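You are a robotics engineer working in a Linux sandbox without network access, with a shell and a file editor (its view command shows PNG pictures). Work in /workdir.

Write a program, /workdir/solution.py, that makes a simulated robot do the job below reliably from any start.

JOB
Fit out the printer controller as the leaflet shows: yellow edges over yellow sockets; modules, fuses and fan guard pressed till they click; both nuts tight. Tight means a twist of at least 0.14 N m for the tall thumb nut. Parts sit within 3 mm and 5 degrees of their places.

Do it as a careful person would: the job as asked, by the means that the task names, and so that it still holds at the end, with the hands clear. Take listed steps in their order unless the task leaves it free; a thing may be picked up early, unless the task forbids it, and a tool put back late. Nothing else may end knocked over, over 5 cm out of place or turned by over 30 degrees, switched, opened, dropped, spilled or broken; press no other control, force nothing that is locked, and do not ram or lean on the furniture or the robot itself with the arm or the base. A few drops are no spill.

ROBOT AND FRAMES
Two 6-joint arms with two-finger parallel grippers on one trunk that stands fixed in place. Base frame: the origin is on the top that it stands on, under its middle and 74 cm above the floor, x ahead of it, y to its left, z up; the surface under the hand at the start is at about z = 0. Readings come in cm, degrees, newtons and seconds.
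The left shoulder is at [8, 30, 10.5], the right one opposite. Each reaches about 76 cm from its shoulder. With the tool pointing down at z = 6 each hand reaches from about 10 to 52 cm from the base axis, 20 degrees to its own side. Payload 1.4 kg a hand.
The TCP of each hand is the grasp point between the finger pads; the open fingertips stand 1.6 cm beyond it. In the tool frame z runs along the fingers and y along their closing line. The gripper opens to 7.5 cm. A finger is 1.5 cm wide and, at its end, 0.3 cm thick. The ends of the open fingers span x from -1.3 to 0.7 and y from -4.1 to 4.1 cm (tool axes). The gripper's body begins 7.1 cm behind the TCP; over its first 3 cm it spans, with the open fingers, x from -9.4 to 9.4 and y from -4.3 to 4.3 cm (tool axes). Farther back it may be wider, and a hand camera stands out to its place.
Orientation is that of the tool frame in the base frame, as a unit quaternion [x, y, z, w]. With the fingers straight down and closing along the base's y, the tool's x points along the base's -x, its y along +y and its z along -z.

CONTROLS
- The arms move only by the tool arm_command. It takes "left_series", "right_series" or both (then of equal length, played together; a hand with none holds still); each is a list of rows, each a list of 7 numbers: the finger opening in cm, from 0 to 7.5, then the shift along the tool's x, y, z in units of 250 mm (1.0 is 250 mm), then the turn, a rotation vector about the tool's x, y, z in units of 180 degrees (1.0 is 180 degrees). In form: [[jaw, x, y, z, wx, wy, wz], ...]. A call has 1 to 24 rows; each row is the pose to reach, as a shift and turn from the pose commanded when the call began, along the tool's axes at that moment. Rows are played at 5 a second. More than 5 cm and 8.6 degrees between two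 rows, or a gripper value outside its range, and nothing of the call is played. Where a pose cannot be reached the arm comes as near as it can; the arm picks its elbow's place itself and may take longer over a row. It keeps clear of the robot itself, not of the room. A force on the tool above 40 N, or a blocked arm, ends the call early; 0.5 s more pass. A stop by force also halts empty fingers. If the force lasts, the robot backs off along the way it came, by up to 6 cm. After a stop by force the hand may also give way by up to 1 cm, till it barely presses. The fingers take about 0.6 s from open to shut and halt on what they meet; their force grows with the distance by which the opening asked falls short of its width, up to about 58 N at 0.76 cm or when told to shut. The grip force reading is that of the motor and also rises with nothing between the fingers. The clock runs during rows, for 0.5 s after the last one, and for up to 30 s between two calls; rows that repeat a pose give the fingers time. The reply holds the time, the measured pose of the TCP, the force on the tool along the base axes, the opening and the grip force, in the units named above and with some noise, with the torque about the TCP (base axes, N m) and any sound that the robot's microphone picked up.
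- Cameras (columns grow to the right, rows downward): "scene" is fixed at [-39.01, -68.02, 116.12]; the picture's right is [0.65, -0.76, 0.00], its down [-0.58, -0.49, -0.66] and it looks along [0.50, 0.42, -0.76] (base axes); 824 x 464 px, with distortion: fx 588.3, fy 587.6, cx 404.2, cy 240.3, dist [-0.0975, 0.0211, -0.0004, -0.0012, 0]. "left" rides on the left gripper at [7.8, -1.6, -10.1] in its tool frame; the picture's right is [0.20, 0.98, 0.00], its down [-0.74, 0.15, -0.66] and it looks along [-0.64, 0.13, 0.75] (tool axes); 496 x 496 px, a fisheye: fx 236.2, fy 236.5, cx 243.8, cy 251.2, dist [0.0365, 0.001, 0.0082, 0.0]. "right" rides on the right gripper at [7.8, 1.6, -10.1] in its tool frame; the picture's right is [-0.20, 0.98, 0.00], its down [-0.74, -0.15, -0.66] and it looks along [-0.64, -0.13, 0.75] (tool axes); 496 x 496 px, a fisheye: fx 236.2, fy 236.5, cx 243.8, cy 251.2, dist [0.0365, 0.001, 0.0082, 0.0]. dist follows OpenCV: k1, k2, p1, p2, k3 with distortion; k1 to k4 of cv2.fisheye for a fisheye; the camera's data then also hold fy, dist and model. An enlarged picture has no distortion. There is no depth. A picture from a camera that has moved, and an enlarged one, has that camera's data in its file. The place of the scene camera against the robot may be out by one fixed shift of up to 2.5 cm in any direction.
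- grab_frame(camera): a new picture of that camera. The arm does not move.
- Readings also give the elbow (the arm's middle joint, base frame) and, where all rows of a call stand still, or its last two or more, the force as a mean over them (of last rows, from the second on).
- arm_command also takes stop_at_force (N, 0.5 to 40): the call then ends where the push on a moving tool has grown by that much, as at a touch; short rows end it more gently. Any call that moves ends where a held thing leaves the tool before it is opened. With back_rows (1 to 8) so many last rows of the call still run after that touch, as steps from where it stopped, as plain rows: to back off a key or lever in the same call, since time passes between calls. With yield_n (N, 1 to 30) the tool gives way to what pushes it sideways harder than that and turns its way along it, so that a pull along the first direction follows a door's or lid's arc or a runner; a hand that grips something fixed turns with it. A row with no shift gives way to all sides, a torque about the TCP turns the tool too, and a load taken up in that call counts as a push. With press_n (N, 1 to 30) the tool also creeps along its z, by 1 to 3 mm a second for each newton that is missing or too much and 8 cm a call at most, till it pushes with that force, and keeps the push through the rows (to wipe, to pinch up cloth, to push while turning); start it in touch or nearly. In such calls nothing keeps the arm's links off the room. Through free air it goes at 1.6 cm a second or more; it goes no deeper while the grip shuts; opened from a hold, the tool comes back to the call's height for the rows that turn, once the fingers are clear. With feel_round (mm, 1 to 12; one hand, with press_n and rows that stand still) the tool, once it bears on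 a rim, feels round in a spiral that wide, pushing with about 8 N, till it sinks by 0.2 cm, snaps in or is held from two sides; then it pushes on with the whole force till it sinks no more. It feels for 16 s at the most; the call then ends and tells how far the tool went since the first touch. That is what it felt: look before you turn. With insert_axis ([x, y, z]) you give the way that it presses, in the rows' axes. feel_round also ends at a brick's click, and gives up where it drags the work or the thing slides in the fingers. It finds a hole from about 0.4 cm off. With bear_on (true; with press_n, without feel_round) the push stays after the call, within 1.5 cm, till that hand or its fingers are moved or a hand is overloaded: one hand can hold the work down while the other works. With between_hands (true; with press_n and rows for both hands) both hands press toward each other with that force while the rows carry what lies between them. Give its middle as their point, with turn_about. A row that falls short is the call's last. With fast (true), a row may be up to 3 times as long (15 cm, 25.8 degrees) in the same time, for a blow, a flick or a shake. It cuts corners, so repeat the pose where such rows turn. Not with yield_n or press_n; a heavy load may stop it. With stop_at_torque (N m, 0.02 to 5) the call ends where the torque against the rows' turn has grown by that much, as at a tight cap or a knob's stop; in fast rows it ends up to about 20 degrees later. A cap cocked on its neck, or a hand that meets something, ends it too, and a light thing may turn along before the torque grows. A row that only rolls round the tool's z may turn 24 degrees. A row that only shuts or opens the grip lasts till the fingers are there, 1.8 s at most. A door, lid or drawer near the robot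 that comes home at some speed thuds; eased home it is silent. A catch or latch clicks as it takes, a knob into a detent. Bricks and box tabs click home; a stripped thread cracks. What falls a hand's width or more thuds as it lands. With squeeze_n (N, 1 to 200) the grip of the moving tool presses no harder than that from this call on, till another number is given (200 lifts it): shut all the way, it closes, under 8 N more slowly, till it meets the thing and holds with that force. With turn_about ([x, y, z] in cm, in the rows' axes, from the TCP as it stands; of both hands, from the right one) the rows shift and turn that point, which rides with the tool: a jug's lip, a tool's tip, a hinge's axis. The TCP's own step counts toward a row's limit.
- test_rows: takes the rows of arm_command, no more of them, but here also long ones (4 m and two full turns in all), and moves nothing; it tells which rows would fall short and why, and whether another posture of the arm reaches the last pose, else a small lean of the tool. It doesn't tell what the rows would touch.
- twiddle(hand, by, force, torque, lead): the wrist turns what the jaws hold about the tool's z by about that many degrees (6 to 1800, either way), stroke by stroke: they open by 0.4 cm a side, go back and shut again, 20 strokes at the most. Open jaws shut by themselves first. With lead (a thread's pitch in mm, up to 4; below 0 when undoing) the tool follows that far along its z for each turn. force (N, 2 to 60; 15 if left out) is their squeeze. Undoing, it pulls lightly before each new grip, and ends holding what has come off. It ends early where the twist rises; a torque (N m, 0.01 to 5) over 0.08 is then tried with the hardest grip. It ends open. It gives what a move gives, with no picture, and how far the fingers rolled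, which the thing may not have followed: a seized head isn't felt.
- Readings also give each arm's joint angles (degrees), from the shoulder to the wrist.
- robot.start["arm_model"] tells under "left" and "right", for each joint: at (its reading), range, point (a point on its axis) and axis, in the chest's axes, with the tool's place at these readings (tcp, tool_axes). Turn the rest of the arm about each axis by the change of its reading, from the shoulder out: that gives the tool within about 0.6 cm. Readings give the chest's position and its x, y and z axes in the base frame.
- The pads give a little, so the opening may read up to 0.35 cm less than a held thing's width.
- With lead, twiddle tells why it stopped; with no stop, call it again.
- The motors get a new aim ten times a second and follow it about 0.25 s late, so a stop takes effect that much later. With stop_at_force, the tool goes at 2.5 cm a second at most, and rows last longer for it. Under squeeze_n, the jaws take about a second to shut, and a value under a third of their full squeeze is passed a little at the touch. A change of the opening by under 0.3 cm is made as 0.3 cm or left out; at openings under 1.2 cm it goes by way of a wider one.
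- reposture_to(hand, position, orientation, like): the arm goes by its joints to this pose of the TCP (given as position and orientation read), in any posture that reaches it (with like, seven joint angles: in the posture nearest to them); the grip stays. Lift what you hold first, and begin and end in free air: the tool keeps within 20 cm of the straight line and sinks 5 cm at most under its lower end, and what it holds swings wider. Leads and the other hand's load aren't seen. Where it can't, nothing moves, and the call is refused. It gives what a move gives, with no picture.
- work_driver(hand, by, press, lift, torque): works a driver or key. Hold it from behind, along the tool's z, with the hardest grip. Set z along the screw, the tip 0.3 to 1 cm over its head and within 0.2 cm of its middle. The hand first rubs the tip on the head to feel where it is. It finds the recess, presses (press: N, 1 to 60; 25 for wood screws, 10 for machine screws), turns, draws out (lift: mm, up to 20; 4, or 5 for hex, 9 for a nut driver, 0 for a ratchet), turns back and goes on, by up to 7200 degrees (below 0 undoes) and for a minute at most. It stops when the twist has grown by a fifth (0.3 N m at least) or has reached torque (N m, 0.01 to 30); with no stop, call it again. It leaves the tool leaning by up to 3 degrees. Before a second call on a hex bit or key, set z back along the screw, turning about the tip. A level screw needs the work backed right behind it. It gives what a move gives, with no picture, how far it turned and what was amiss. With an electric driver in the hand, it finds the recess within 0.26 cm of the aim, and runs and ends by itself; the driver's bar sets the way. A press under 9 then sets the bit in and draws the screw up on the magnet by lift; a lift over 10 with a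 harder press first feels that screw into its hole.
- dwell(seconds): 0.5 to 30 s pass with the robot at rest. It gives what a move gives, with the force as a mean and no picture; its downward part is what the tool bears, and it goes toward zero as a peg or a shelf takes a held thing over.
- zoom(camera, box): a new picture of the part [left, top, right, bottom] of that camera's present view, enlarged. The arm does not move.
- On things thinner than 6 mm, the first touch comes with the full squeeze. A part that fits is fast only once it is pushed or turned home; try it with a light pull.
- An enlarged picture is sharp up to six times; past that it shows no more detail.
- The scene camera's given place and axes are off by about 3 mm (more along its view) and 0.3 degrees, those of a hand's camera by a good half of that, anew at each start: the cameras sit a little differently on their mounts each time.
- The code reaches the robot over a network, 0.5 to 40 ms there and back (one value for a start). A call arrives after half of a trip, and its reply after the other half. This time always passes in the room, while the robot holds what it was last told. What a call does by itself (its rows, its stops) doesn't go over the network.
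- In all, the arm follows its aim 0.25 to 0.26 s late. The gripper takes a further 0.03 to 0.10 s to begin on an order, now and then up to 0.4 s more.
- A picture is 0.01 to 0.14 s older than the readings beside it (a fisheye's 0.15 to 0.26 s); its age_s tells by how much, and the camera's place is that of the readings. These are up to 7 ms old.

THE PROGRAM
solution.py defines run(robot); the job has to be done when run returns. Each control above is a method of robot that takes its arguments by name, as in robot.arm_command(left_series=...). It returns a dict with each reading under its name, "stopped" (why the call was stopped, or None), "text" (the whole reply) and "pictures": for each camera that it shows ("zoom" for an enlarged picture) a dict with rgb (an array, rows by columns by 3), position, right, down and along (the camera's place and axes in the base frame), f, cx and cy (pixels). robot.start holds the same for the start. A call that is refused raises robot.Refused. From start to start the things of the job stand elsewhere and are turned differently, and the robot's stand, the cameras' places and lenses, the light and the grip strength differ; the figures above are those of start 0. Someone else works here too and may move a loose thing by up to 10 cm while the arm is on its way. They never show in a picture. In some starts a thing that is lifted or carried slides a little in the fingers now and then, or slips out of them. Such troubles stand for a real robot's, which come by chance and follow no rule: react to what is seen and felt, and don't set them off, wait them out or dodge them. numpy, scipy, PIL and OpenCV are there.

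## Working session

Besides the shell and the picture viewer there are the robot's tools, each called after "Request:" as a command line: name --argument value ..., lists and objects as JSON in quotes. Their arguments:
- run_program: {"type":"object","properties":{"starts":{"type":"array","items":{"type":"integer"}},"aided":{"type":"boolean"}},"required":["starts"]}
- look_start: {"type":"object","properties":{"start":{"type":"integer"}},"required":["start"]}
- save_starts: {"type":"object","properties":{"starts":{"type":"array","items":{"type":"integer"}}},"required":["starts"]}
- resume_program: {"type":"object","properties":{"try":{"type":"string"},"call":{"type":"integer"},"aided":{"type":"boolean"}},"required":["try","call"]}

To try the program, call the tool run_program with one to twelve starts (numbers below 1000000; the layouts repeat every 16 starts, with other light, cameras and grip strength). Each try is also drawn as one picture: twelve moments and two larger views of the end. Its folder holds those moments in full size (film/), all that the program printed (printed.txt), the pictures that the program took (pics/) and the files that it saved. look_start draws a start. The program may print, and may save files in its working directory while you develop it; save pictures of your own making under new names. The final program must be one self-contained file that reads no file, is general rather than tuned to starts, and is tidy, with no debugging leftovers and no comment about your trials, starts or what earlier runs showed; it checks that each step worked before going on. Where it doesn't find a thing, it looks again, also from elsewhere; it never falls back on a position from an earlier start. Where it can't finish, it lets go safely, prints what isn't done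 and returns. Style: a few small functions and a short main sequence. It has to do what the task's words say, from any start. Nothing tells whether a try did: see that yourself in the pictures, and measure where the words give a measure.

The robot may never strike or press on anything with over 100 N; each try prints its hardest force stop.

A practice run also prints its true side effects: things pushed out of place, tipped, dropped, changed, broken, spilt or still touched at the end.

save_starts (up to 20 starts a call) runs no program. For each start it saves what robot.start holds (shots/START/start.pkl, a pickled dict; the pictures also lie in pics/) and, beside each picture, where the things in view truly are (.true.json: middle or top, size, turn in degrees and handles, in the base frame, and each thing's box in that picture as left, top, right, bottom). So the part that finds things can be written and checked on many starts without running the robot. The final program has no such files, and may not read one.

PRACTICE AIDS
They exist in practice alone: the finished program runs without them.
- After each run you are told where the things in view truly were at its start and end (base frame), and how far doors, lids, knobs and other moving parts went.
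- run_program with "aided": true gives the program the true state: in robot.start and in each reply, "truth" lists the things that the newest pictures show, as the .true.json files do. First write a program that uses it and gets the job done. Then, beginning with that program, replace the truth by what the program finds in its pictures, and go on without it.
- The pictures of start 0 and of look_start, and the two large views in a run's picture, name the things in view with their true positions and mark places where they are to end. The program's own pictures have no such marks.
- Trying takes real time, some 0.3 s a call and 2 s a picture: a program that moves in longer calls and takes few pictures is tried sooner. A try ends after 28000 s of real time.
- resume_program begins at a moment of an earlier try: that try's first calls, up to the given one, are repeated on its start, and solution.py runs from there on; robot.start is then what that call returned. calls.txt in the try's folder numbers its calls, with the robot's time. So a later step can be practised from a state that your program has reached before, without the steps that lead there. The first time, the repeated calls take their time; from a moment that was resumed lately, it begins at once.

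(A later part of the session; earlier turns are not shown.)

View /workdir/pics/m.png

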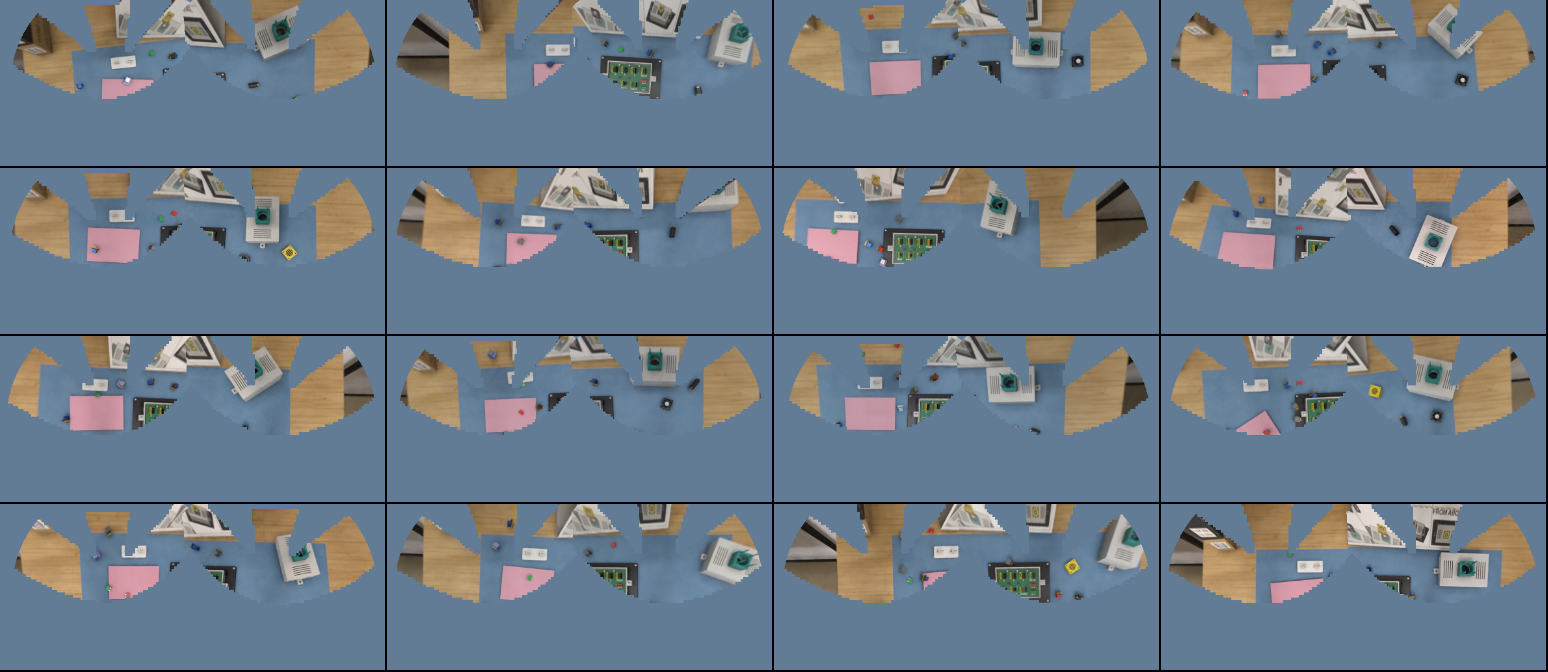

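```bash
cd /workdir; ls -la . src dev; wc -l src/*
```

```text
.:
total 40
drwxr-xr-x  8 agent agent 4096 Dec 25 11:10 .
drwxr-xr-x 22 root  root  4096 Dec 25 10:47 ..
drwxr-xr-x  3 agent agent 4096 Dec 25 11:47 dev
drwxr-xr-x  2 agent agent 4096 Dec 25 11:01 pics
drwxr-xr-x 13 agent agent 4096 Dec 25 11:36 runs
drwxr-xr-x 34 agent agent 4096 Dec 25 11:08 shots
-rw-r--r--  1 agent agent 1257 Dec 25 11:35 solution.py
drwxr-xr-x  2 agent agent 4096 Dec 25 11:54 src
drwxr-xr-x  3 agent agent 4096 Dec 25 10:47 start0

dev:
total 600
drwxr-xr-x 3 agent agent   4096 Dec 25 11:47 .
drwxr-xr-x 8 agent agent   4096 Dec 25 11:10 ..
drwxr-xr-x 2 agent agent   4096 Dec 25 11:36 __pycache__
-rw-r--r-- 1 agent agent   4963 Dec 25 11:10 ba.py
-rw-r--r-- 1 agent agent   8114 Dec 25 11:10 board0.pkl
-rw-r--r-- 1 agent agent   8849 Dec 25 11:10 board1.pkl
-rw-r--r-- 1 agent agent 155119 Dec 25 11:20 cal_008_start0.pkl
-rw-r--r-- 1 agent agent 155186 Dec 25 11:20 cal_008_start16.pkl
-rw-r--r-- 1 agent agent 155159 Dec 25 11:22 cal_008_start32.pkl
-rw-r--r-- 1 agent agent   2140 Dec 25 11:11 driver1.pkl
-rw-r--r-- 1 agent agent   6285 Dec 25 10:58 ex.py
-rw-r--r-- 1 agent agent   3326 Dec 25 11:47 f1.py
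-rw-r--r-- 1 agent agent    923 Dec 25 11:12 fan1.pkl
-rw-r--r-- 1 agent agent   2010 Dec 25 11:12 fuse1.pkl
-rw-r--r-- 1 agent agent    934 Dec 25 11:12 guard1.pkl
-rw-r--r-- 1 agent agent   2775 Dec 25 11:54 lib.py
-rw-r--r-- 1 agent agent   2009 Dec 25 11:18 lid1.pkl
-rw-r--r-- 1 agent agent    561 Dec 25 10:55 mont.py
-rw-r--r-- 1 agent agent   1274 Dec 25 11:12 nut1.pkl
-rw-r--r-- 1 agent agent   4370 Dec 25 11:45 old_solids.py
-rw-r--r-- 1 agent agent   4571 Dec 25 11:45 pm.py
-rw-r--r-- 1 agent agent   1572 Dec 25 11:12 radio1.pkl
-rw-r--r-- 1 agent agent   1248 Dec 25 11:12 relay1.pkl
-rw-r--r-- 1 agent agent    698 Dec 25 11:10 t1.py
-rw-r--r-- 1 agent agent    403 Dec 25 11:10 t2.py
-rw-r--r-- 1 agent agent   1972 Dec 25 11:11 t3.py
-rw-r--r-- 1 agent agent    901 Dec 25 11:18 t4.py
-rw-r--r-- 1 agent agent    965 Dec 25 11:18 t5.py
-rw-r--r-- 1 agent agent   2379 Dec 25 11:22 t6.py
-rw-r--r-- 1 agent agent   3046 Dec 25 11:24 t7.py
-rw-r--r-- 1 agent agent   1080 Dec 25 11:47 v1.py
-rw-r--r-- 1 agent agent   2217 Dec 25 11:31 x2.py

src:
total 84
drwxr-xr-x 2 agent agent  4096 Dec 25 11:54 .
drwxr-xr-x 8 agent agent  4096 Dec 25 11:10 ..
-rw-r--r-- 1 agent agent  2858 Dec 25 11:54 a_geometry.py
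-rw-r--r-- 1 agent agent  6336 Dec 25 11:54 b_solids.py
-rw-r--r-- 1 agent agent  4785 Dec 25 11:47 c_models.py
-rw-r--r-- 1 agent agent 13401 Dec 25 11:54 d_vision.py
-rw-r--r-- 1 agent agent  2592 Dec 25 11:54 e_kinds.py
-rw-r--r-- 1 agent agent  2585 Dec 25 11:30 f_chain.py
-rw-r--r-- 1 agent agent  9020 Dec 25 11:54 g_arm.py
-rw-r--r-- 1 agent agent  4010 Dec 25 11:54 h_chart.py
-rw-r--r-- 1 agent agent  5187 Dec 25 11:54 i_bench.py
-rw-r--r-- 1 agent agent  6405 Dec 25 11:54 j_survey.py
   82 src/a_geometry.py
  115 src/b_solids.py
   91 src/c_models.py
  238 src/d_vision.py
   44 src/e_kinds.py
   43 src/f_chain.py
  172 src/g_arm.py
   77 src/h_chart.py
   89 src/i_bench.py
  131 src/j_survey.py
 1082 total
```

```bash
cd /workdir; cat src/a_geometry.py src/b_solids.py src/c_models.py
```

```text
import functools
import itertools
from dataclasses import dataclass, field

import cv2
import numpy as np
from scipy.optimize import least_squares
from scipy.spatial.transform import Rotation

# ---------------------------------------------------------------- poses (4 x 4, or stacks of them; cm, degrees)

X, Y, Z = np.eye(3)


def pose(position=(0, 0, 0), axes=np.eye(3)):
    position, axes = np.asarray(position, float), np.asarray(axes, float)
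    result = np.zeros(np.broadcast_shapes(position.shape[:-1], axes.shape[:-2]) + (4, 4))
    result[..., :3, :3], result[..., :3, 3], result[..., 3, 3] = axes, position, 1
    return result


def length(vector):
    return np.linalg.norm(vector, axis=-1)


def unit(vector):
    return np.asarray(vector, float) / np.maximum(length(vector), 1e-12)[..., None]


def turn(axis, degrees, centre=(0, 0, 0)):
    """The turn about an axis through the centre."""
    x, y, z = unit(axis)
    cross, angle = np.array([[0, -z, y], [z, 0, -x], [-y, x, 0]]), np.radians(degrees)[..., None, None]
    axes = np.eye(3) + np.sin(angle) * cross + (1 - np.cos(angle)) * (cross @ cross)
    return pose(centre - axes @ np.asarray(centre, float), axes)


def inverse(frame):
    axes = np.swapaxes(frame[..., :3, :3], -1, -2)
    return pose(-(axes @ frame[..., :3, 3:])[..., 0], axes)


def moved(frame, points):
    """Points given in a frame, as seen from outside it; a stack of frames gives a stack of results."""
    points = np.asarray(points, float)
    origin = frame[..., :3, 3] if points.ndim == 1 else frame[..., None, :3, 3]
    return points @ np.swapaxes(frame[..., :3, :3], -1, -2) + origin


def from_twist(twist):
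    """The pose for a shift and a rotation vector in radians."""
    return pose(twist[:3], cv2.Rodrigues(np.array(twist[3:], float))[0])


def to_twist(frame):
    return np.concatenate([frame[..., :3, 3], Rotation.from_matrix(frame[..., :3, :3]).as_rotvec()], -1)


def apart(first, second):
    """Distance and angle between two poses."""
    twist = to_twist(inverse(first) @ second)
    return length(twist[..., :3]), np.degrees(length(twist[..., 3:]))


def between(first, second, share):
    return first @ from_twist(share * to_twist(inverse(first) @ second))


def angle_between(first, second):
    return np.degrees(np.arccos(np.clip((unit(first) * unit(second)).sum(-1), -1, 1)))


def swing(axis, first, second):
    """The angle about the axis that takes the first direction towards the second."""
    flat = (first * second).sum(-1) - (first @ axis) * (second @ axis)
    return np.degrees(np.arctan2(np.cross(first, second) @ axis, flat))


def frame_along(z_axis, x_hint, position=(0, 0, 0)):
    y_axis = unit(np.cross(z_axis, x_hint))
    z_axis = np.broadcast_to(unit(z_axis), y_axis.shape)
    return pose(position, np.stack([np.cross(y_axis, z_axis), y_axis, z_axis], -1))
# ---------------------------------------------------------------- colours

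MAT = np.array([66, 92, 119]) / 255
PALETTE = {  # ranges of hue, saturation and brightness, once a picture is balanced on the mat
    "blue": (218, 234, 0.55, 1.00, 0.10, 9.00),
    "red": (-2, 9, 0.50, 1.00, 0.12, 9.00),
    "green": (115, 138, 0.35, 1.00, 0.14, 9.00),
    "yellow": (39, 54, 0.55, 1.00, 0.12, 9.00),
    "teal": (165, 190, 0.45, 1.00, 0.07, 9.00),
    "dark": (-180, 180, 0.00, 0.22, 0.00, 0.27),
    "grey": (-180, 180, 0.00, 0.16, 0.08, 0.60),
    "light": (-180, 180, 0.00, 0.20, 0.22, 9.00),
    "board": (124, 145, 0.28, 0.62, 0.12, 0.60),
    "mat": (205, 214, 0.33, 0.52, 0.12, 0.80),
    "wood": (26, 35, 0.48, 0.72, 0.12, 1.00),
    "pink": (-15, -5, 0.30, 0.45, 0.25, 1.20),
    "hole": (-180, 180, 0.00, 1.00, 0.00, 9.00),
}
COLOURS, RANGES, NOTHING = list(PALETTE), np.array(list(PALETTE.values()), np.float32), -1
BACKGROUND = np.array([dict(mat=1, wood=1, pink=1, dark=0.3, board=0.3, light=0.1).get(c, 0) for c in COLOURS], np.float32)


def likeness(rgb, ranges):
    """From 0 to 1: how well pixels fit ranges of the palette. Dull and dark pixels are judged leniently."""
    hue, saturation, value = np.moveaxis(cv2.cvtColor(rgb, cv2.COLOR_RGB2HSV)[..., None], -2, 0)
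    hue_from, hue_to, dullest, fullest, darkest, brightest = np.moveaxis(ranges, -1, 0)
    off_hue = abs((hue - (hue_from + hue_to) / 2 + 180) % 360 - 180) - (hue_to - hue_from) / 2
    misses = (off_hue / (3.5 + 0.5 / (saturation * value + 0.001)),
              np.maximum(dullest - saturation, saturation - fullest) / (0.07 + 0.012 / (value + 0.001)),
              np.maximum(darkest - value, value - brightest) / (0.02 + 0.2 * value))
    return np.exp(-sum(np.maximum(miss, 0) ** 2 for miss in misses))


# ---------------------------------------------------------------- shapes made of convex solids

def prism(outline, low, high, colour):
    """A solid as its lower ring, its upper ring (both anticlockwise) and its colour."""
    rings = [np.column_stack([outline, np.full(len(outline), z)]) for z in (low, high)]
    return rings[0], rings[1], colour


def box(x, y, long, wide, low, high, colour, corner=0.0):
    outline = np.array([(1, 1), (-1, 1), (-1, -1), (1, -1)]) * (long / 2 - corner, wide / 2 - corner) + (x, y)
    if corner:
        angles = np.radians(np.arange(4)[:, None] * 90 + np.linspace(0, 90, 4))
        outline = outline[:, None] + corner * np.stack([np.cos(angles), np.sin(angles)], -1)
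    return prism(outline.reshape(-1, 2), low, high, colour)


def rod(x, y, diameter, low, high, colour, sides=14):
    angles = np.arange(sides) * 2 * np.pi / sides
    return prism((x, y) + diameter / 2 * np.column_stack([np.cos(angles), np.sin(angles)]), low, high, colour)


def bar(start, end, radius):
    """A block about a line."""
    frame = frame_along(end - start, X + 0.3 * Y, start)
    return placed(frame, [rod(0, 0, 2.1 * radius, -radius, length(end - start) + radius, "dark", 8)])[0]


def placed(frame, solids):
    return [(moved(frame, low), moved(frame, high), colour) for low, high, colour in solids]


class Shape:
    """Convex solids that can be hit by rays, with points spaced along their edges."""

    def __init__(self, solids, spacing=0.1):
        self.solids, self.spans = solids, []
        normals, anchors, corners, edges = [], [], [], []
        for low, high, _ in solids:
            n, face, corner = len(low), len(normals), len(corners)
            self.spans.append(slice(face, face + n + 2))
            cap = unit(np.cross(low[1] - low[0], low[-1] - low[0]))
            normals += [*unit(np.cross(np.roll(low, -1, 0) - low, high - low)), -cap, cap]
            anchors += [*low, low[0], high[0]]
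            corners += [*low, *high]
            for i, j in zip(range(n), np.roll(range(n), -1)):
                edges += [(corner + i, corner + j, face + i, face + n),
                          (corner + n + i, corner + n + j, face + i, face + n + 1),
                          (corner + j, corner + n + j, face + i, face + j)]
        self.normals, self.corners, edges = np.array(normals), np.array(corners), np.array(edges)
        self.offsets = (self.normals * anchors).sum(1)
        self.colours = np.array([COLOURS.index(solid[2]) for solid in solids])
        self.centre = (self.corners.min(0) + self.corners.max(0)) / 2
        self.radius = length(self.corners - self.centre).max()
        counts = np.floor(length(self.corners[edges[:, 1]] - self.corners[edges[:, 0]]) / spacing + 0.7).astype(int)
        shares = np.concatenate([(np.arange(count) + 0.5) / max(count, 1) for count in counts])[:, None]
        start, end, *self.faces = np.repeat(edges, counts, axis=0).T
        along = self.corners[end] - self.corners[start]
        self.points, self.tangents = self.corners[start] + shares * along, unit(along)
        self.sharp = (self.normals[self.faces[0]] * self.normals[self.faces[1]]).sum(1) < 0.6

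    def cast(self, eye, rays):
        """For rays from one point: how many ray lengths away each hits, and the colour that it hits."""
        rays, normals = rays.T.astype(np.float32), self.normals.astype(np.float32)
        heights = (self.offsets - self.normals @ eye).astype(np.float32)[:, None]
        depth, colour = np.full(rays.shape[1], np.inf, np.float32), np.full(rays.shape[1], NOTHING)
        for span, paint in zip(self.spans, self.colours):
            slopes = normals[span] @ rays + np.float32(1e-12)
            steps = heights[span] / slopes
            enter, leave = np.where(slopes < 0, steps, -1e9).max(0), np.where(slopes > 0, steps, 1e9).min(0)
            hit = (enter > 0) & (enter <= leave) & (enter < depth)
            depth[hit], colour[hit] = enter[hit], paint
        return depth, colour

    def facing_edges(self, eye):
        """Indices of the edge points that make a line as seen from the eye, unless something hides them."""
        one, other = (self.normals @ eye > self.offsets)[np.array(self.faces)]
        return np.flatnonzero((one != other) | (one & other & self.sharp))

    def clearance(self, points):
        """At least how far points lie outside the shape."""
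        heights = np.moveaxis(points @ self.normals.T - self.offsets, -1, 0)
        return np.min([heights[span].max(0) for span in self.spans], 0)
# ---------------------------------------------------------------- the things of the job, to size
# A part's origin is under its middle, its z is the way that it is fitted up, and its yellow edge is at +y.

PITCH, DECAL, QUADRANTS = 0.254, 0.002, list(itertools.product((1, -1), repeat=2))
PCB_TOP, SOCKET_TOP, SEATED, STUD_Y, FAN_HOLES = 1.34, 2.13, 1.53, 9.2, 1.6


def pin_rows(apart_by, yellow_pins, dark_pins):
    solids = []
    for y, count, colour in ((apart_by / 2, yellow_pins, "yellow"), (-apart_by / 2, dark_pins, "dark")):
        solids += [box((k - (count - 1) / 2) * PITCH, y, 0.066, 0.066, 0, 0.6, "yellow") for k in range(count)]
        solids.append(box(0, y, count * PITCH, 0.24, 0.6, 0.85, colour))
    return solids


def driver_solids(colour):
    fins = [box(0, 0.24 * k, 1.4, 0.1, 1.3, 2.3, colour) for k in range(-2, 3)]
    return pin_rows(1.27, 8, 8) + fins + [box(0, 0, 2.03, 1.51, 0.85, 1.0, "dark"), box(0, 0, 1.4, 1.07, 1.0, 1.3, colour),
                                          box(0, 0.65, 2.0, 0.19, 1.0, 1.1, "yellow")]


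def relay_solids():
    return pin_rows(1.0, 6, 4) + [box(0, 0, 1.87, 1.56, 0.86, 2.35, "grey"), box(0, 0.68, 1.77, 0.22, 2.35, 2.38, "yellow")]


def radio_solids():
    return pin_rows(2.0, 7, 7) + [box(0.3, 0, 2.89, 2.39, 0.85, 0.99, "blue"), box(-0.06, 0, 1.54, 1.45, 0.99, 1.48, "light"),
                                  box(0, 1.09, 1.72, 0.215, 0.99, 1.08, "yellow")]


def fuse_solids(colour):
    blades = [box(0, y, 0.06, 0.53, 0, 0.63, "light") for y in (0.47, -0.47)]
    return blades + [box(0, 0, 0.38, 1.9, 0.63, 1.58, colour), box(0, 0, 0.5, 1.9, 1.58, 1.875, colour)]


def bore(x, y, diameter, height, sides=14):
    return rod(x, y, diameter, -DECAL, height + DECAL, "hole", sides)


def nut_solids():
    return [rod(0, 0, 1.31, 0, 0.4, "yellow", 24), rod(0, 0, 1.96, 0.4, 3.8, "dark", 32), bore(0, 0, 0.72, 3.8)]


def fan_solids():
    holes = [bore(a * FAN_HOLES, b * FAN_HOLES, 0.49, 1) for a, b in QUADRANTS]
    return holes + [box(0, 0, 4.02, 4.02, 0, 1, "dark", 0.32), rod(0, 0, 3.7, -DECAL, 1 + DECAL, "dark", 32),
                    rod(0, 0, 1.51, 1, 1 + 2 * DECAL, "light", 24)]


def guard_solids():
    holes = [bore(a * FAN_HOLES, b * FAN_HOLES, 0.44, 0.79) for a, b in QUADRANTS]
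    bars = [box(0, y, 2 * np.sqrt(1.33 ** 2 - y ** 2), 0.16, -2 * DECAL, 0.79 + 2 * DECAL, "yellow") for y in (-0.9, -0.3, 0.3, 0.9)]
    return holes + bars + [box(0, 0, 4.2, 4.2, 0, 0.79, "yellow", 0.3), bore(0, 0, 2.66, 0.79, 32)]


def lid_solids():
    solids = [box(0, 0, 11.4, 16.4, 0, 3.2, "light"), box(0, 0, 4.8, 4.8, 3.2, 4.59, "teal", 0.42),
              rod(0, 0, 3.6, 4.59, 4.59 + DECAL, "teal", 32)]
    solids += [rod(a * FAN_HOLES, b * FAN_HOLES, 0.38, 4.59, 6.15, "teal") for a, b in QUADRANTS]
    for side in (1, -1):
        solids += [box(0, side * STUD_Y, 2, 2, 0, 0.68, "light", 0.2), rod(0, side * STUD_Y, 0.65, 0.68, 0.68 + DECAL, "hole")]
        solids += [box(0, side * (4.2 + 0.7 * k), 6, 0.24, 3.2, 3.2 + DECAL, "dark") for k in range(5)]
    return solids


DRIVER_SPOTS, RELAY_SPOTS = [(2.6, 5.4), (2.6, 1.8), (2.6, -1.8), (2.6, -5.4)], [(-2.4, 5.4), (-2.4, 1.8)]
RADIO_SPOT, FUSE_SPOTS = (-2.6, -1.9), {"green": (-3.6, -5.6), "red": (-1.0, -5.6)}


def socket(x, y, long, wide, colour, wall=0.085):
    return [box(x, y, long, wide, PCB_TOP, SOCKET_TOP, colour),
            box(x, y, long - 2 * wall, wide - 2 * wall, SOCKET_TOP, SOCKET_TOP + DECAL, "dark")]


def module_sockets(x, y, apart_by, yellow_pins, dark_pins):
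    return (socket(x, y + apart_by / 2, yellow_pins * PITCH + 0.205, 0.5, "yellow")
            + socket(x, y - apart_by / 2, dark_pins * PITCH + 0.205, 0.5, "dark")
            + [box(x, y, 2.45, 2.86, PCB_TOP, PCB_TOP + DECAL, "light"), box(x, y, 2.31, 2.71, PCB_TOP, PCB_TOP + 2 * DECAL, "board")])


def board_solids():
    """The plate with its tray and circuit board; the origin is under the plate's middle."""
    solids = [box(0, 0, 16, 24, 0, 0.4, "dark", 0.6), box(0, 0, 10, 15, 0.4, PCB_TOP, "board")]
    for side in (1, -1):
        solids += [box(side * 5.56, 0, 0.3, 16.42, 0.4, 1.62, "light"), box(0, side * 8.06, 11.42, 0.3, 0.4, 1.62, "light"),
                   box(0, side * 9.16, 2, 1.9, 0.4, 1.56, "light", 0.2), rod(0, side * STUD_Y, 0.55, 1.56, 3.07, "grey")]
    for spots, *sizes in ((DRIVER_SPOTS, 1.27, 8, 8), (RELAY_SPOTS, 1.0, 6, 4), ([RADIO_SPOT], 2.0, 7, 7)):
        solids += [solid for spot in spots for solid in module_sockets(*spot, *sizes)]
    solids += [solid for colour, spot in FUSE_SPOTS.items() for solid in socket(*spot, 0.66, 2.0, colour, 0.165)]
    solids += [rod(4.3, y, 0.65, PCB_TOP, 1.98, "light") for y in (-3.6, 0, 3.6)]
    return solids + [box(-0.2, 3.6, 1.0, 1.2, PCB_TOP, 1.455, "dark")]
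```

```bash
cd /workdir; cat src/d_vision.py src/e_kinds.py
```

```text
# ---------------------------------------------------------------- finding a shape in a picture

CELLS, FINER = 28, 3  # a template's width in cells, and the pixels across a cell


class View:
    """A picture, the pose of its camera and the shapes that are known to be in the way."""

    def __init__(self, picture, gain, camera, blockers=()):
        self.rgb = (picture["rgb"] * (gain / 255)).astype(np.float32)
        self.focal, self.middle, self.fisheye = picture["f"], np.array([picture["cx"], picture["cy"]]), picture.get("dist")
        self.camera, self.eye, self.blockers, self.blurs = camera, camera[:3, 3], list(blockers), {}

    def pixels(self, points):
        return self.project(moved(inverse(self.camera), points))

    def project(self, local):
        if self.fisheye is None:
            return self.middle + self.focal * local[..., :2] / np.maximum(local[..., 2:], 1e-3)
        angle = np.arctan2(length(local[..., :2]), local[..., 2]).clip(0, 1.6)[..., None]
        return self.middle + self.focal * unit(local[..., :2]) * angle * np.polyval([*self.fisheye[::-1], 1], angle ** 2)

    def shows(self, points, margin=3):
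        """Which points are in the picture and not hidden by a blocker."""
        pixels, flat = self.pixels(points), points.reshape(-1, 3)
        shown = ((pixels > margin) & (pixels < np.array(self.rgb.shape[1::-1]) - 1 - margin)).all(-1)
        for shape, frame in self.blockers:
            rays = (flat - self.eye) @ frame[:3, :3]
            shown &= (shape.cast(moved(inverse(frame), self.eye), rays)[0] > 1).reshape(shown.shape)
        return shown

    def sample(self, pixels, step):
        """The colours at pixels that lie about a step apart."""
        level = max(0, round(2 * np.log2(max(step, 1))))
        if level not in self.blurs:
            self.blurs[level] = cv2.GaussianBlur(self.rgb, (0, 0), 0.6 * 2 ** (level / 2))
        return cv2.remap(self.blurs[level], pixels.astype(np.float32), None, cv2.INTER_LINEAR, borderMode=cv2.BORDER_REPLICATE)

    def facing(self, point):
        """Axes that look from the camera straight at a point."""
        return frame_along(point - self.eye, self.camera[:3, 0])


def grid(count, step):
    """A square of points about the origin of the xy plane."""
    line = (np.arange(count) - (count - 1) / 2) * step
    return np.stack([*np.meshgrid(line, line), np.zeros((count, count))], -1)


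def pooled(image):
    return cv2.resize(image, None, fx=1 / FINER, fy=1 / FINER, interpolation=cv2.INTER_AREA).reshape(
        len(image) // FINER, len(image) // FINER, -1)


def evidence(rgb):
    """For each colour, the log odds that a pixel shows it rather than some background."""
    alike = likeness(rgb, RANGES)
    odds = np.log((alike + 0.03) / ((alike * BACKGROUND).max(-1, keepdims=True) + 0.03))
    return odds * (np.array(COLOURS) != "hole")


def patch(view, frame, cell, cells, colours):
    """Evidence of colours and of edge directions in a square that faces the camera."""
    points = moved(frame, grid(cells * FINER, cell / FINER))
    rgb = view.sample(view.pixels(points), cell / FINER * view.focal / length(frame[:3, 3] - view.eye))
    across, down = (cv2.Sobel(rgb ** 0.75, -1, *order) / 8 for order in ((1, 0), (0, 1)))
    edges = np.dstack([(across ** 2 - down ** 2).sum(2), 2 * (across * down).sum(2)])
    edges = cv2.GaussianBlur(edges / (length(edges)[..., None] + 0.02 ** 2), (0, 0), 0.6 * FINER)
    shown = view.shows(moved(frame, grid(cells, cell)))
    return pooled(np.dstack([evidence(rgb)[..., colours], edges])) * shown[..., None]


def open_edges(shape, eye, among):
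    """Those of some edge points that the shape doesn't hide itself."""
    rays = shape.points[among] - eye
    return among[(1 - shape.cast(eye, rays)[0]) * length(rays) < 0.012]


def template(shape, frame, distance, cell):
    """What patch() should show of a shape that has this pose in the patch's frame."""
    eye, back = np.array([0, 0, -distance]), inverse(frame)
    hit = shape.cast(moved(back, eye), (grid(CELLS * 2, cell / 2) - eye).reshape(-1, 3) @ frame[:3, :3])[1]
    cover = (hit[:, None] == np.unique(shape.colours)).reshape(CELLS, 2, CELLS, 2, -1).mean((1, 3))
    shown = open_edges(shape, moved(back, eye), shape.facing_edges(moved(back, eye)))
    start, end = (moved(frame, shape.points[shown] + share * shape.tangents[shown]) - eye for share in (0, 0.01))
    start, end = (points[:, :2] / points[:, 2:] * distance / cell + CELLS / 2 for points in (start, end))
    inside = ((start > 0) & (start < CELLS)).all(1)
    direction = (end - start)[inside] @ (1, 1j)
    edges = np.zeros((CELLS, CELLS), complex)
    np.add.at(edges, tuple(start[inside].astype(int).T[::-1]), -(direction / (abs(direction) + 1e-9)) ** 2)
    edges *= 6 / np.maximum(abs(edges), 1)
    return np.dstack([cover, edges.real, edges.imag]).astype(np.float32)


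def best_shifts(view, shape, templates, frame, cell, spread):
    """For each template its best score, and where in the frame's plane it lies then."""
    extra = int(np.ceil(spread / cell))
    features = patch(view, frame, cell, CELLS + 2 * extra, np.unique(shape.colours))
    windows = np.lib.stride_tricks.sliding_window_view(features, templates.shape[1:])
    scores = templates.reshape(len(templates), -1) @ windows.reshape((2 * extra + 1) ** 2, -1).T
    return scores.max(1), grid(2 * extra + 1, cell).reshape(-1, 3)[scores.argmax(1)]


class Outline:
    """The edge points of a shape that a view should show, with the colours on either side of each."""

    def __init__(self, view, shape, frame, most=700):
        eye = moved(inverse(frame), view.eye)
        among = shape.facing_edges(eye)
        among = among[view.shows(moved(frame, shape.points[among]), 5)]
        self.thinning = len(among) // (2 * most) + 1
        among = open_edges(shape, eye, among[:: self.thinning])
        self.view, self.points, self.tangents = view, shape.points[among], shape.tangents[among]
        rays = self.points - eye
        aside = unit(np.cross(self.tangents, rays)) * length(rays)[:, None] * 1.5 / view.focal
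        sides = shape.cast(eye, np.concatenate([rays - aside, rays + aside]))[1].reshape(2, -1)
        self.ranges, self.bare = RANGES[sides][:, :, None, None], (sides == NOTHING)[..., None]

    def match(self, frame, reach):
        """For each point: the normal of its edge, how many pixels along it the edge shows, and how surely."""
        pixels = self.view.pixels(moved(frame, self.points))
        tangents = unit(self.view.pixels(moved(frame, self.points + 0.01 * self.tangents)) - pixels)
        normals, step = tangents[:, ::-1] * (1, -1), max(0.75, reach / 5)
        offsets = np.arange(-int(2 * reach / step) - 2, int(2 * reach / step) + 3) * step
        line = pixels[:, None] + offsets[:, None] * normals[:, None]
        one, other = (self.view.sample(line + side * max(step, 1) * tangents[:, None], step) for side in (-1, 1))
        rgb = (one + other) / 2
        across = length(np.gradient(rgb ** 0.75, axis=1)) * max(1, 1 / step)
        crossing = across > length(one ** 0.75 - other ** 0.75)
        peak = (across >= np.roll(across, 1, 1)) & (across > np.roll(across, -1, 1)) & (abs(offsets) < offsets[-2])
        before, after = (np.where(bare, 1, 0.25 + 0.75 * np.roll(likeness(rgb, ranges)[..., 0], shift, 1))
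                         for bare, ranges, shift in zip(self.bare, self.ranges, (2, -2)))
        strength = peak * crossing * before * after * across ** 2 / (across ** 2 + 0.018 ** 2)
        weights = strength * np.exp(-0.5 * (offsets / reach) ** 2)
        rows, best = np.arange(len(pixels)), weights.argmax(1).clip(1, len(offsets) - 2)
        low, top, high = (across[rows, best + k] for k in (-1, 0, 1))
        found = offsets[best] + step * np.clip(0.5 * (low - high) / np.minimum(low - 2 * top + high, -1e-9), -0.5, 0.5)
        return normals, found, weights[rows, best] ** 2 / (weights.sum(1) + 0.03), strength[rows, best]

    def slopes(self, frame, normals, pivot):
        """How many pixels each edge moves for a shift of the shape and for a turn about the pivot."""
        local = inverse(self.view.camera) @ frame
        points = moved(local, self.points)
        pull = np.column_stack([normals, -(normals * points[:, :2]).sum(1) / points[:, 2]]) @ local[:3, :3]
        pull *= self.view.focal / points[:, 2:]
        return np.hstack([pull, np.cross(self.points - pivot, pull)])


@dataclass
class Sighting:
    frame: np.ndarray
    share: float = 0.0  # of the edge points that should show, how many were found
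    count: int = 0

    @property
    def weight(self):
        return (self.share - 0.12) * self.count


def fit(view, shape, start, reach, leeway=(0.5, 10)):
    """Draws a shape's edges onto the picture's, from about reach cm away. What the picture leaves open stays
    within about the leeway (cm, degrees) of the start."""
    outline = Outline(view, shape, start)
    if len(outline.points) < 12:
        return Sighting(start)
    frame, pivot = start, pose(outline.points.mean(0))
    stiffness = 1 / np.repeat([leeway[0], np.radians(leeway[1])], 3) ** 2
    first = max(2.0, reach * view.focal / length(moved(start, pivot[:3, 3]) - view.eye))
    for count, reach in enumerate([*np.geomspace(first, 1.5, 7), 1.5]):
        if count in (3, 6):
            outline = Outline(view, shape, frame)
            if len(outline.points) < 12:
                return Sighting(start)
        normals, found, weights, strength = outline.match(frame, reach)
        slopes, change = outline.slopes(frame, normals, pivot[:3, 3]), np.zeros(6)
        home = to_twist(inverse(frame @ pivot) @ start @ pivot)
        for _ in range(5):
            weighted = slopes.T * (weights / (0.16 * reach ** 2 + (found - slopes @ change) ** 2))
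            change = np.linalg.solve(weighted @ slopes + np.diag(stiffness), weighted @ found + stiffness * home)
        frame = frame @ pivot @ from_twist(change) @ inverse(pivot)
    return Sighting(frame, np.mean(strength * np.exp(-0.5 * (found - slopes @ change) ** 2)), len(found) * outline.thinning)


def colour_odds(view, shape, frame):
    """The evidence for a shape's colours at each point of a grid where it should show."""
    centre = moved(frame, shape.centre)
    points = moved(pose(centre) @ view.facing(centre), grid(36, shape.radius / 18))
    hit = shape.cast(moved(inverse(frame), view.eye), (points - view.eye).reshape(-1, 3) @ frame[:3, :3])[1]
    odds = evidence(view.sample(view.pixels(points), 2)).reshape(len(hit), -1)
    used = np.flatnonzero((hit != NOTHING) & view.shows(points).ravel())
    return odds[used, hit[used]]


def ranked(view, shape, sightings):
    """The sightings by how much of the picture they explain, the best first."""
    most = max(sighting.count for sighting in sightings) + 1
    return sorted(sightings, key=lambda s: -s.weight / most - colour_odds(view, shape, s.frame).sum() / 3000)


def track(view, shape, guesses, spread, focus=None, radius=None, leeway=(0.5, 10), tries=1):
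    """Finds a shape within spread cm of one of some poses, judged by what lies within radius of its focus."""
    focus, cell = shape.centre if focus is None else focus, 2 * (radius or shape.radius) / CELLS
    centre = moved(guesses[0], focus)
    frame = pose(centre) @ view.facing(centre)
    templates = np.array([template(shape, inverse(frame) @ guess, length(centre - view.eye), cell) for guess in guesses])
    scores, shifts = best_shifts(view, shape, templates, frame, cell, spread)
    starts = [pose(frame[:3, :3] @ shifts[k]) @ guesses[k] for k in np.argsort(-scores)[:tries]]
    return max((fit(view, shape, start, cell, leeway) for start in starts), key=lambda sighting: sighting.weight)


def attitudes(count):
    """Turns that show a thing from evenly spread sides."""
    heights, angles = np.linspace(-1, 1, 2 * count + 1)[1::2], np.arange(count) * np.pi * (3 - np.sqrt(5))
    sides = np.column_stack([np.sqrt(1 - heights ** 2) * np.cos(angles), np.sqrt(1 - heights ** 2) * np.sin(angles), heights])
    return inverse(frame_along(sides, X + 0.01 * Y))


@functools.cache
def all_round(shape):
    frames = attitudes(140) @ pose(-shape.centre)
    return frames, np.array([template(shape, frame, 16, 2 * shape.radius / CELLS) for frame in frames])


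def search(view, shape, centre, symmetries, spread=0.6, tries=7):
    """Finds a shape near a point, however it lies."""
    frames, templates = all_round(shape)
    cell, found, starts = 2 * shape.radius / CELLS, [], []
    for spin in range(0, 360, 15):
        frame = pose(centre) @ view.facing(centre) @ turn(Z, spin)
        scores, shifts = best_shifts(view, shape, templates, frame, cell, spread)
        found += zip(scores, frame @ pose(shifts) @ frames)
    for _, start in sorted(found, key=lambda entry: -entry[0])[:400]:
        if len(starts) < tries and all(apart(start @ symmetries, other)[1].min() > 22 for other in starts):
            starts.append(start)
    rough = ranked(view, shape, [fit(view, shape, start, 1.3 * cell, (1, 15)) for start in starts])
    nudges = [turn(axis, 9, shape.centre) for axis in (X, -X, Y, -Y, Z, -Z)] + [turn(Z, 180)]
    starts = [sighting.frame for sighting in rough[:3]] + [rough[0].frame @ nudge for nudge in nudges]
    return ranked(view, shape, rough[:1] + [fit(view, shape, start, cell, (1, 15)) for start in starts])[0]
# ---------------------------------------------------------------- kinds of parts, and the leaflet's steps

def turns(count):
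    return turn(Z, np.arange(count) * 360 / count)


@dataclass(eq=False)
class Kind:
    name: str
    shape: Shape
    looks: dict  # square cm of each colour that it shows on the chart, the telling one first
    top: tuple  # taken from above: the height of the fingertips, and its widths along x and y there
    side: tuple  # taken from the side: the height of the fingers' edge, and its widths there
    symmetries: np.ndarray = field(default_factory=lambda: turns(1))
    entry: float = 0.6  # how far above its place it first meets what takes it
    clicks: bool = True


def driver(name, colour):
    return Kind(name, Shape(driver_solids(colour)), {colour: 2.2, "dull": 1.2, "yellow": 0.4}, (1.4, 1.4, 1.07), (1.2, 2.03, 1.51))


def fuse(colour):
    return Kind(f"{colour} fuse", Shape(fuse_solids(colour), 0.07), {colour: 2.4, "dull": 0.5}, (1.2, 0.5, 1.9), (1.15, 0.38, 1.9), turns(2))


AXIS_DRIVER, FEED_DRIVER = driver("axis driver", "blue"), driver("feed driver", "red")
GREEN_FUSE, RED_FUSE = fuse("green"), fuse("red")
RELAY = Kind("relay", Shape(relay_solids()), dict(dull=3.8, yellow=0.2), (1.55, 1.87, 1.56), (1.45, 1.87, 1.56))
RADIO = Kind("radio", Shape(radio_solids()), dict(blue=3.5, dull=2.8, yellow=0.6), (0.72, 2.89, 2.39), (1.2, 2.89, 2.39))
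NUT = Kind("thumb nut", Shape(nut_solids()), dict(dull=7.5, yellow=0.3), (2.3, 1.96, 1.96), (1.8, 1.96, 1.96), turns(24), 0.8, False)
FAN = Kind("fan", Shape(fan_solids()), dict(dull=14), (0.15, 4.02, 4.02), (0.9, 4.02, 4.02), turns(4), 1.6, False)
GUARD = Kind("fan guard", Shape(guard_solids()), dict(yellow=13), (0.12, 4.2, 4.2), (0.7, 4.2, 4.2), turns(2), 0.6)
LID = Kind("lid", Shape(lid_solids(), 0.2), dict(teal=12, dull=4), (3.45, 4.8, 4.8), None, turns(2), 2.7, False)
KINDS = [AXIS_DRIVER, FEED_DRIVER, RELAY, RADIO, GREEN_FUSE, RED_FUSE, LID, NUT, FAN, GUARD]
BOARD = Shape(board_solids(), 0.15)
LEAFLET = Shape(placed(turn(Y, -63), [box(14.85, 0, 29.7, 42, -0.1, 0, "light")]), 0.5)

LID_REST = 0.4
STEPS = ([(AXIS_DRIVER, (*spot, SEATED)) for spot in DRIVER_SPOTS[:3]] + [(FEED_DRIVER, (*DRIVER_SPOTS[3], SEATED))]
         + [(RELAY, (*spot, SEATED)) for spot in RELAY_SPOTS] + [(RADIO, (*RADIO_SPOT, SEATED))]
         + [(GREEN_FUSE, (*FUSE_SPOTS["green"], SEATED)), (RED_FUSE, (*FUSE_SPOTS["red"], SEATED))]
         + [(LID, (0, 0, LID_REST)), (NUT, (0, STUD_Y, 2.3)), (NUT, (0, -STUD_Y, 2.3))]
         + [(FAN, (0, 0, LID_REST + 4.59)), (GUARD, (0, 0, LID_REST + 5.59))])
```

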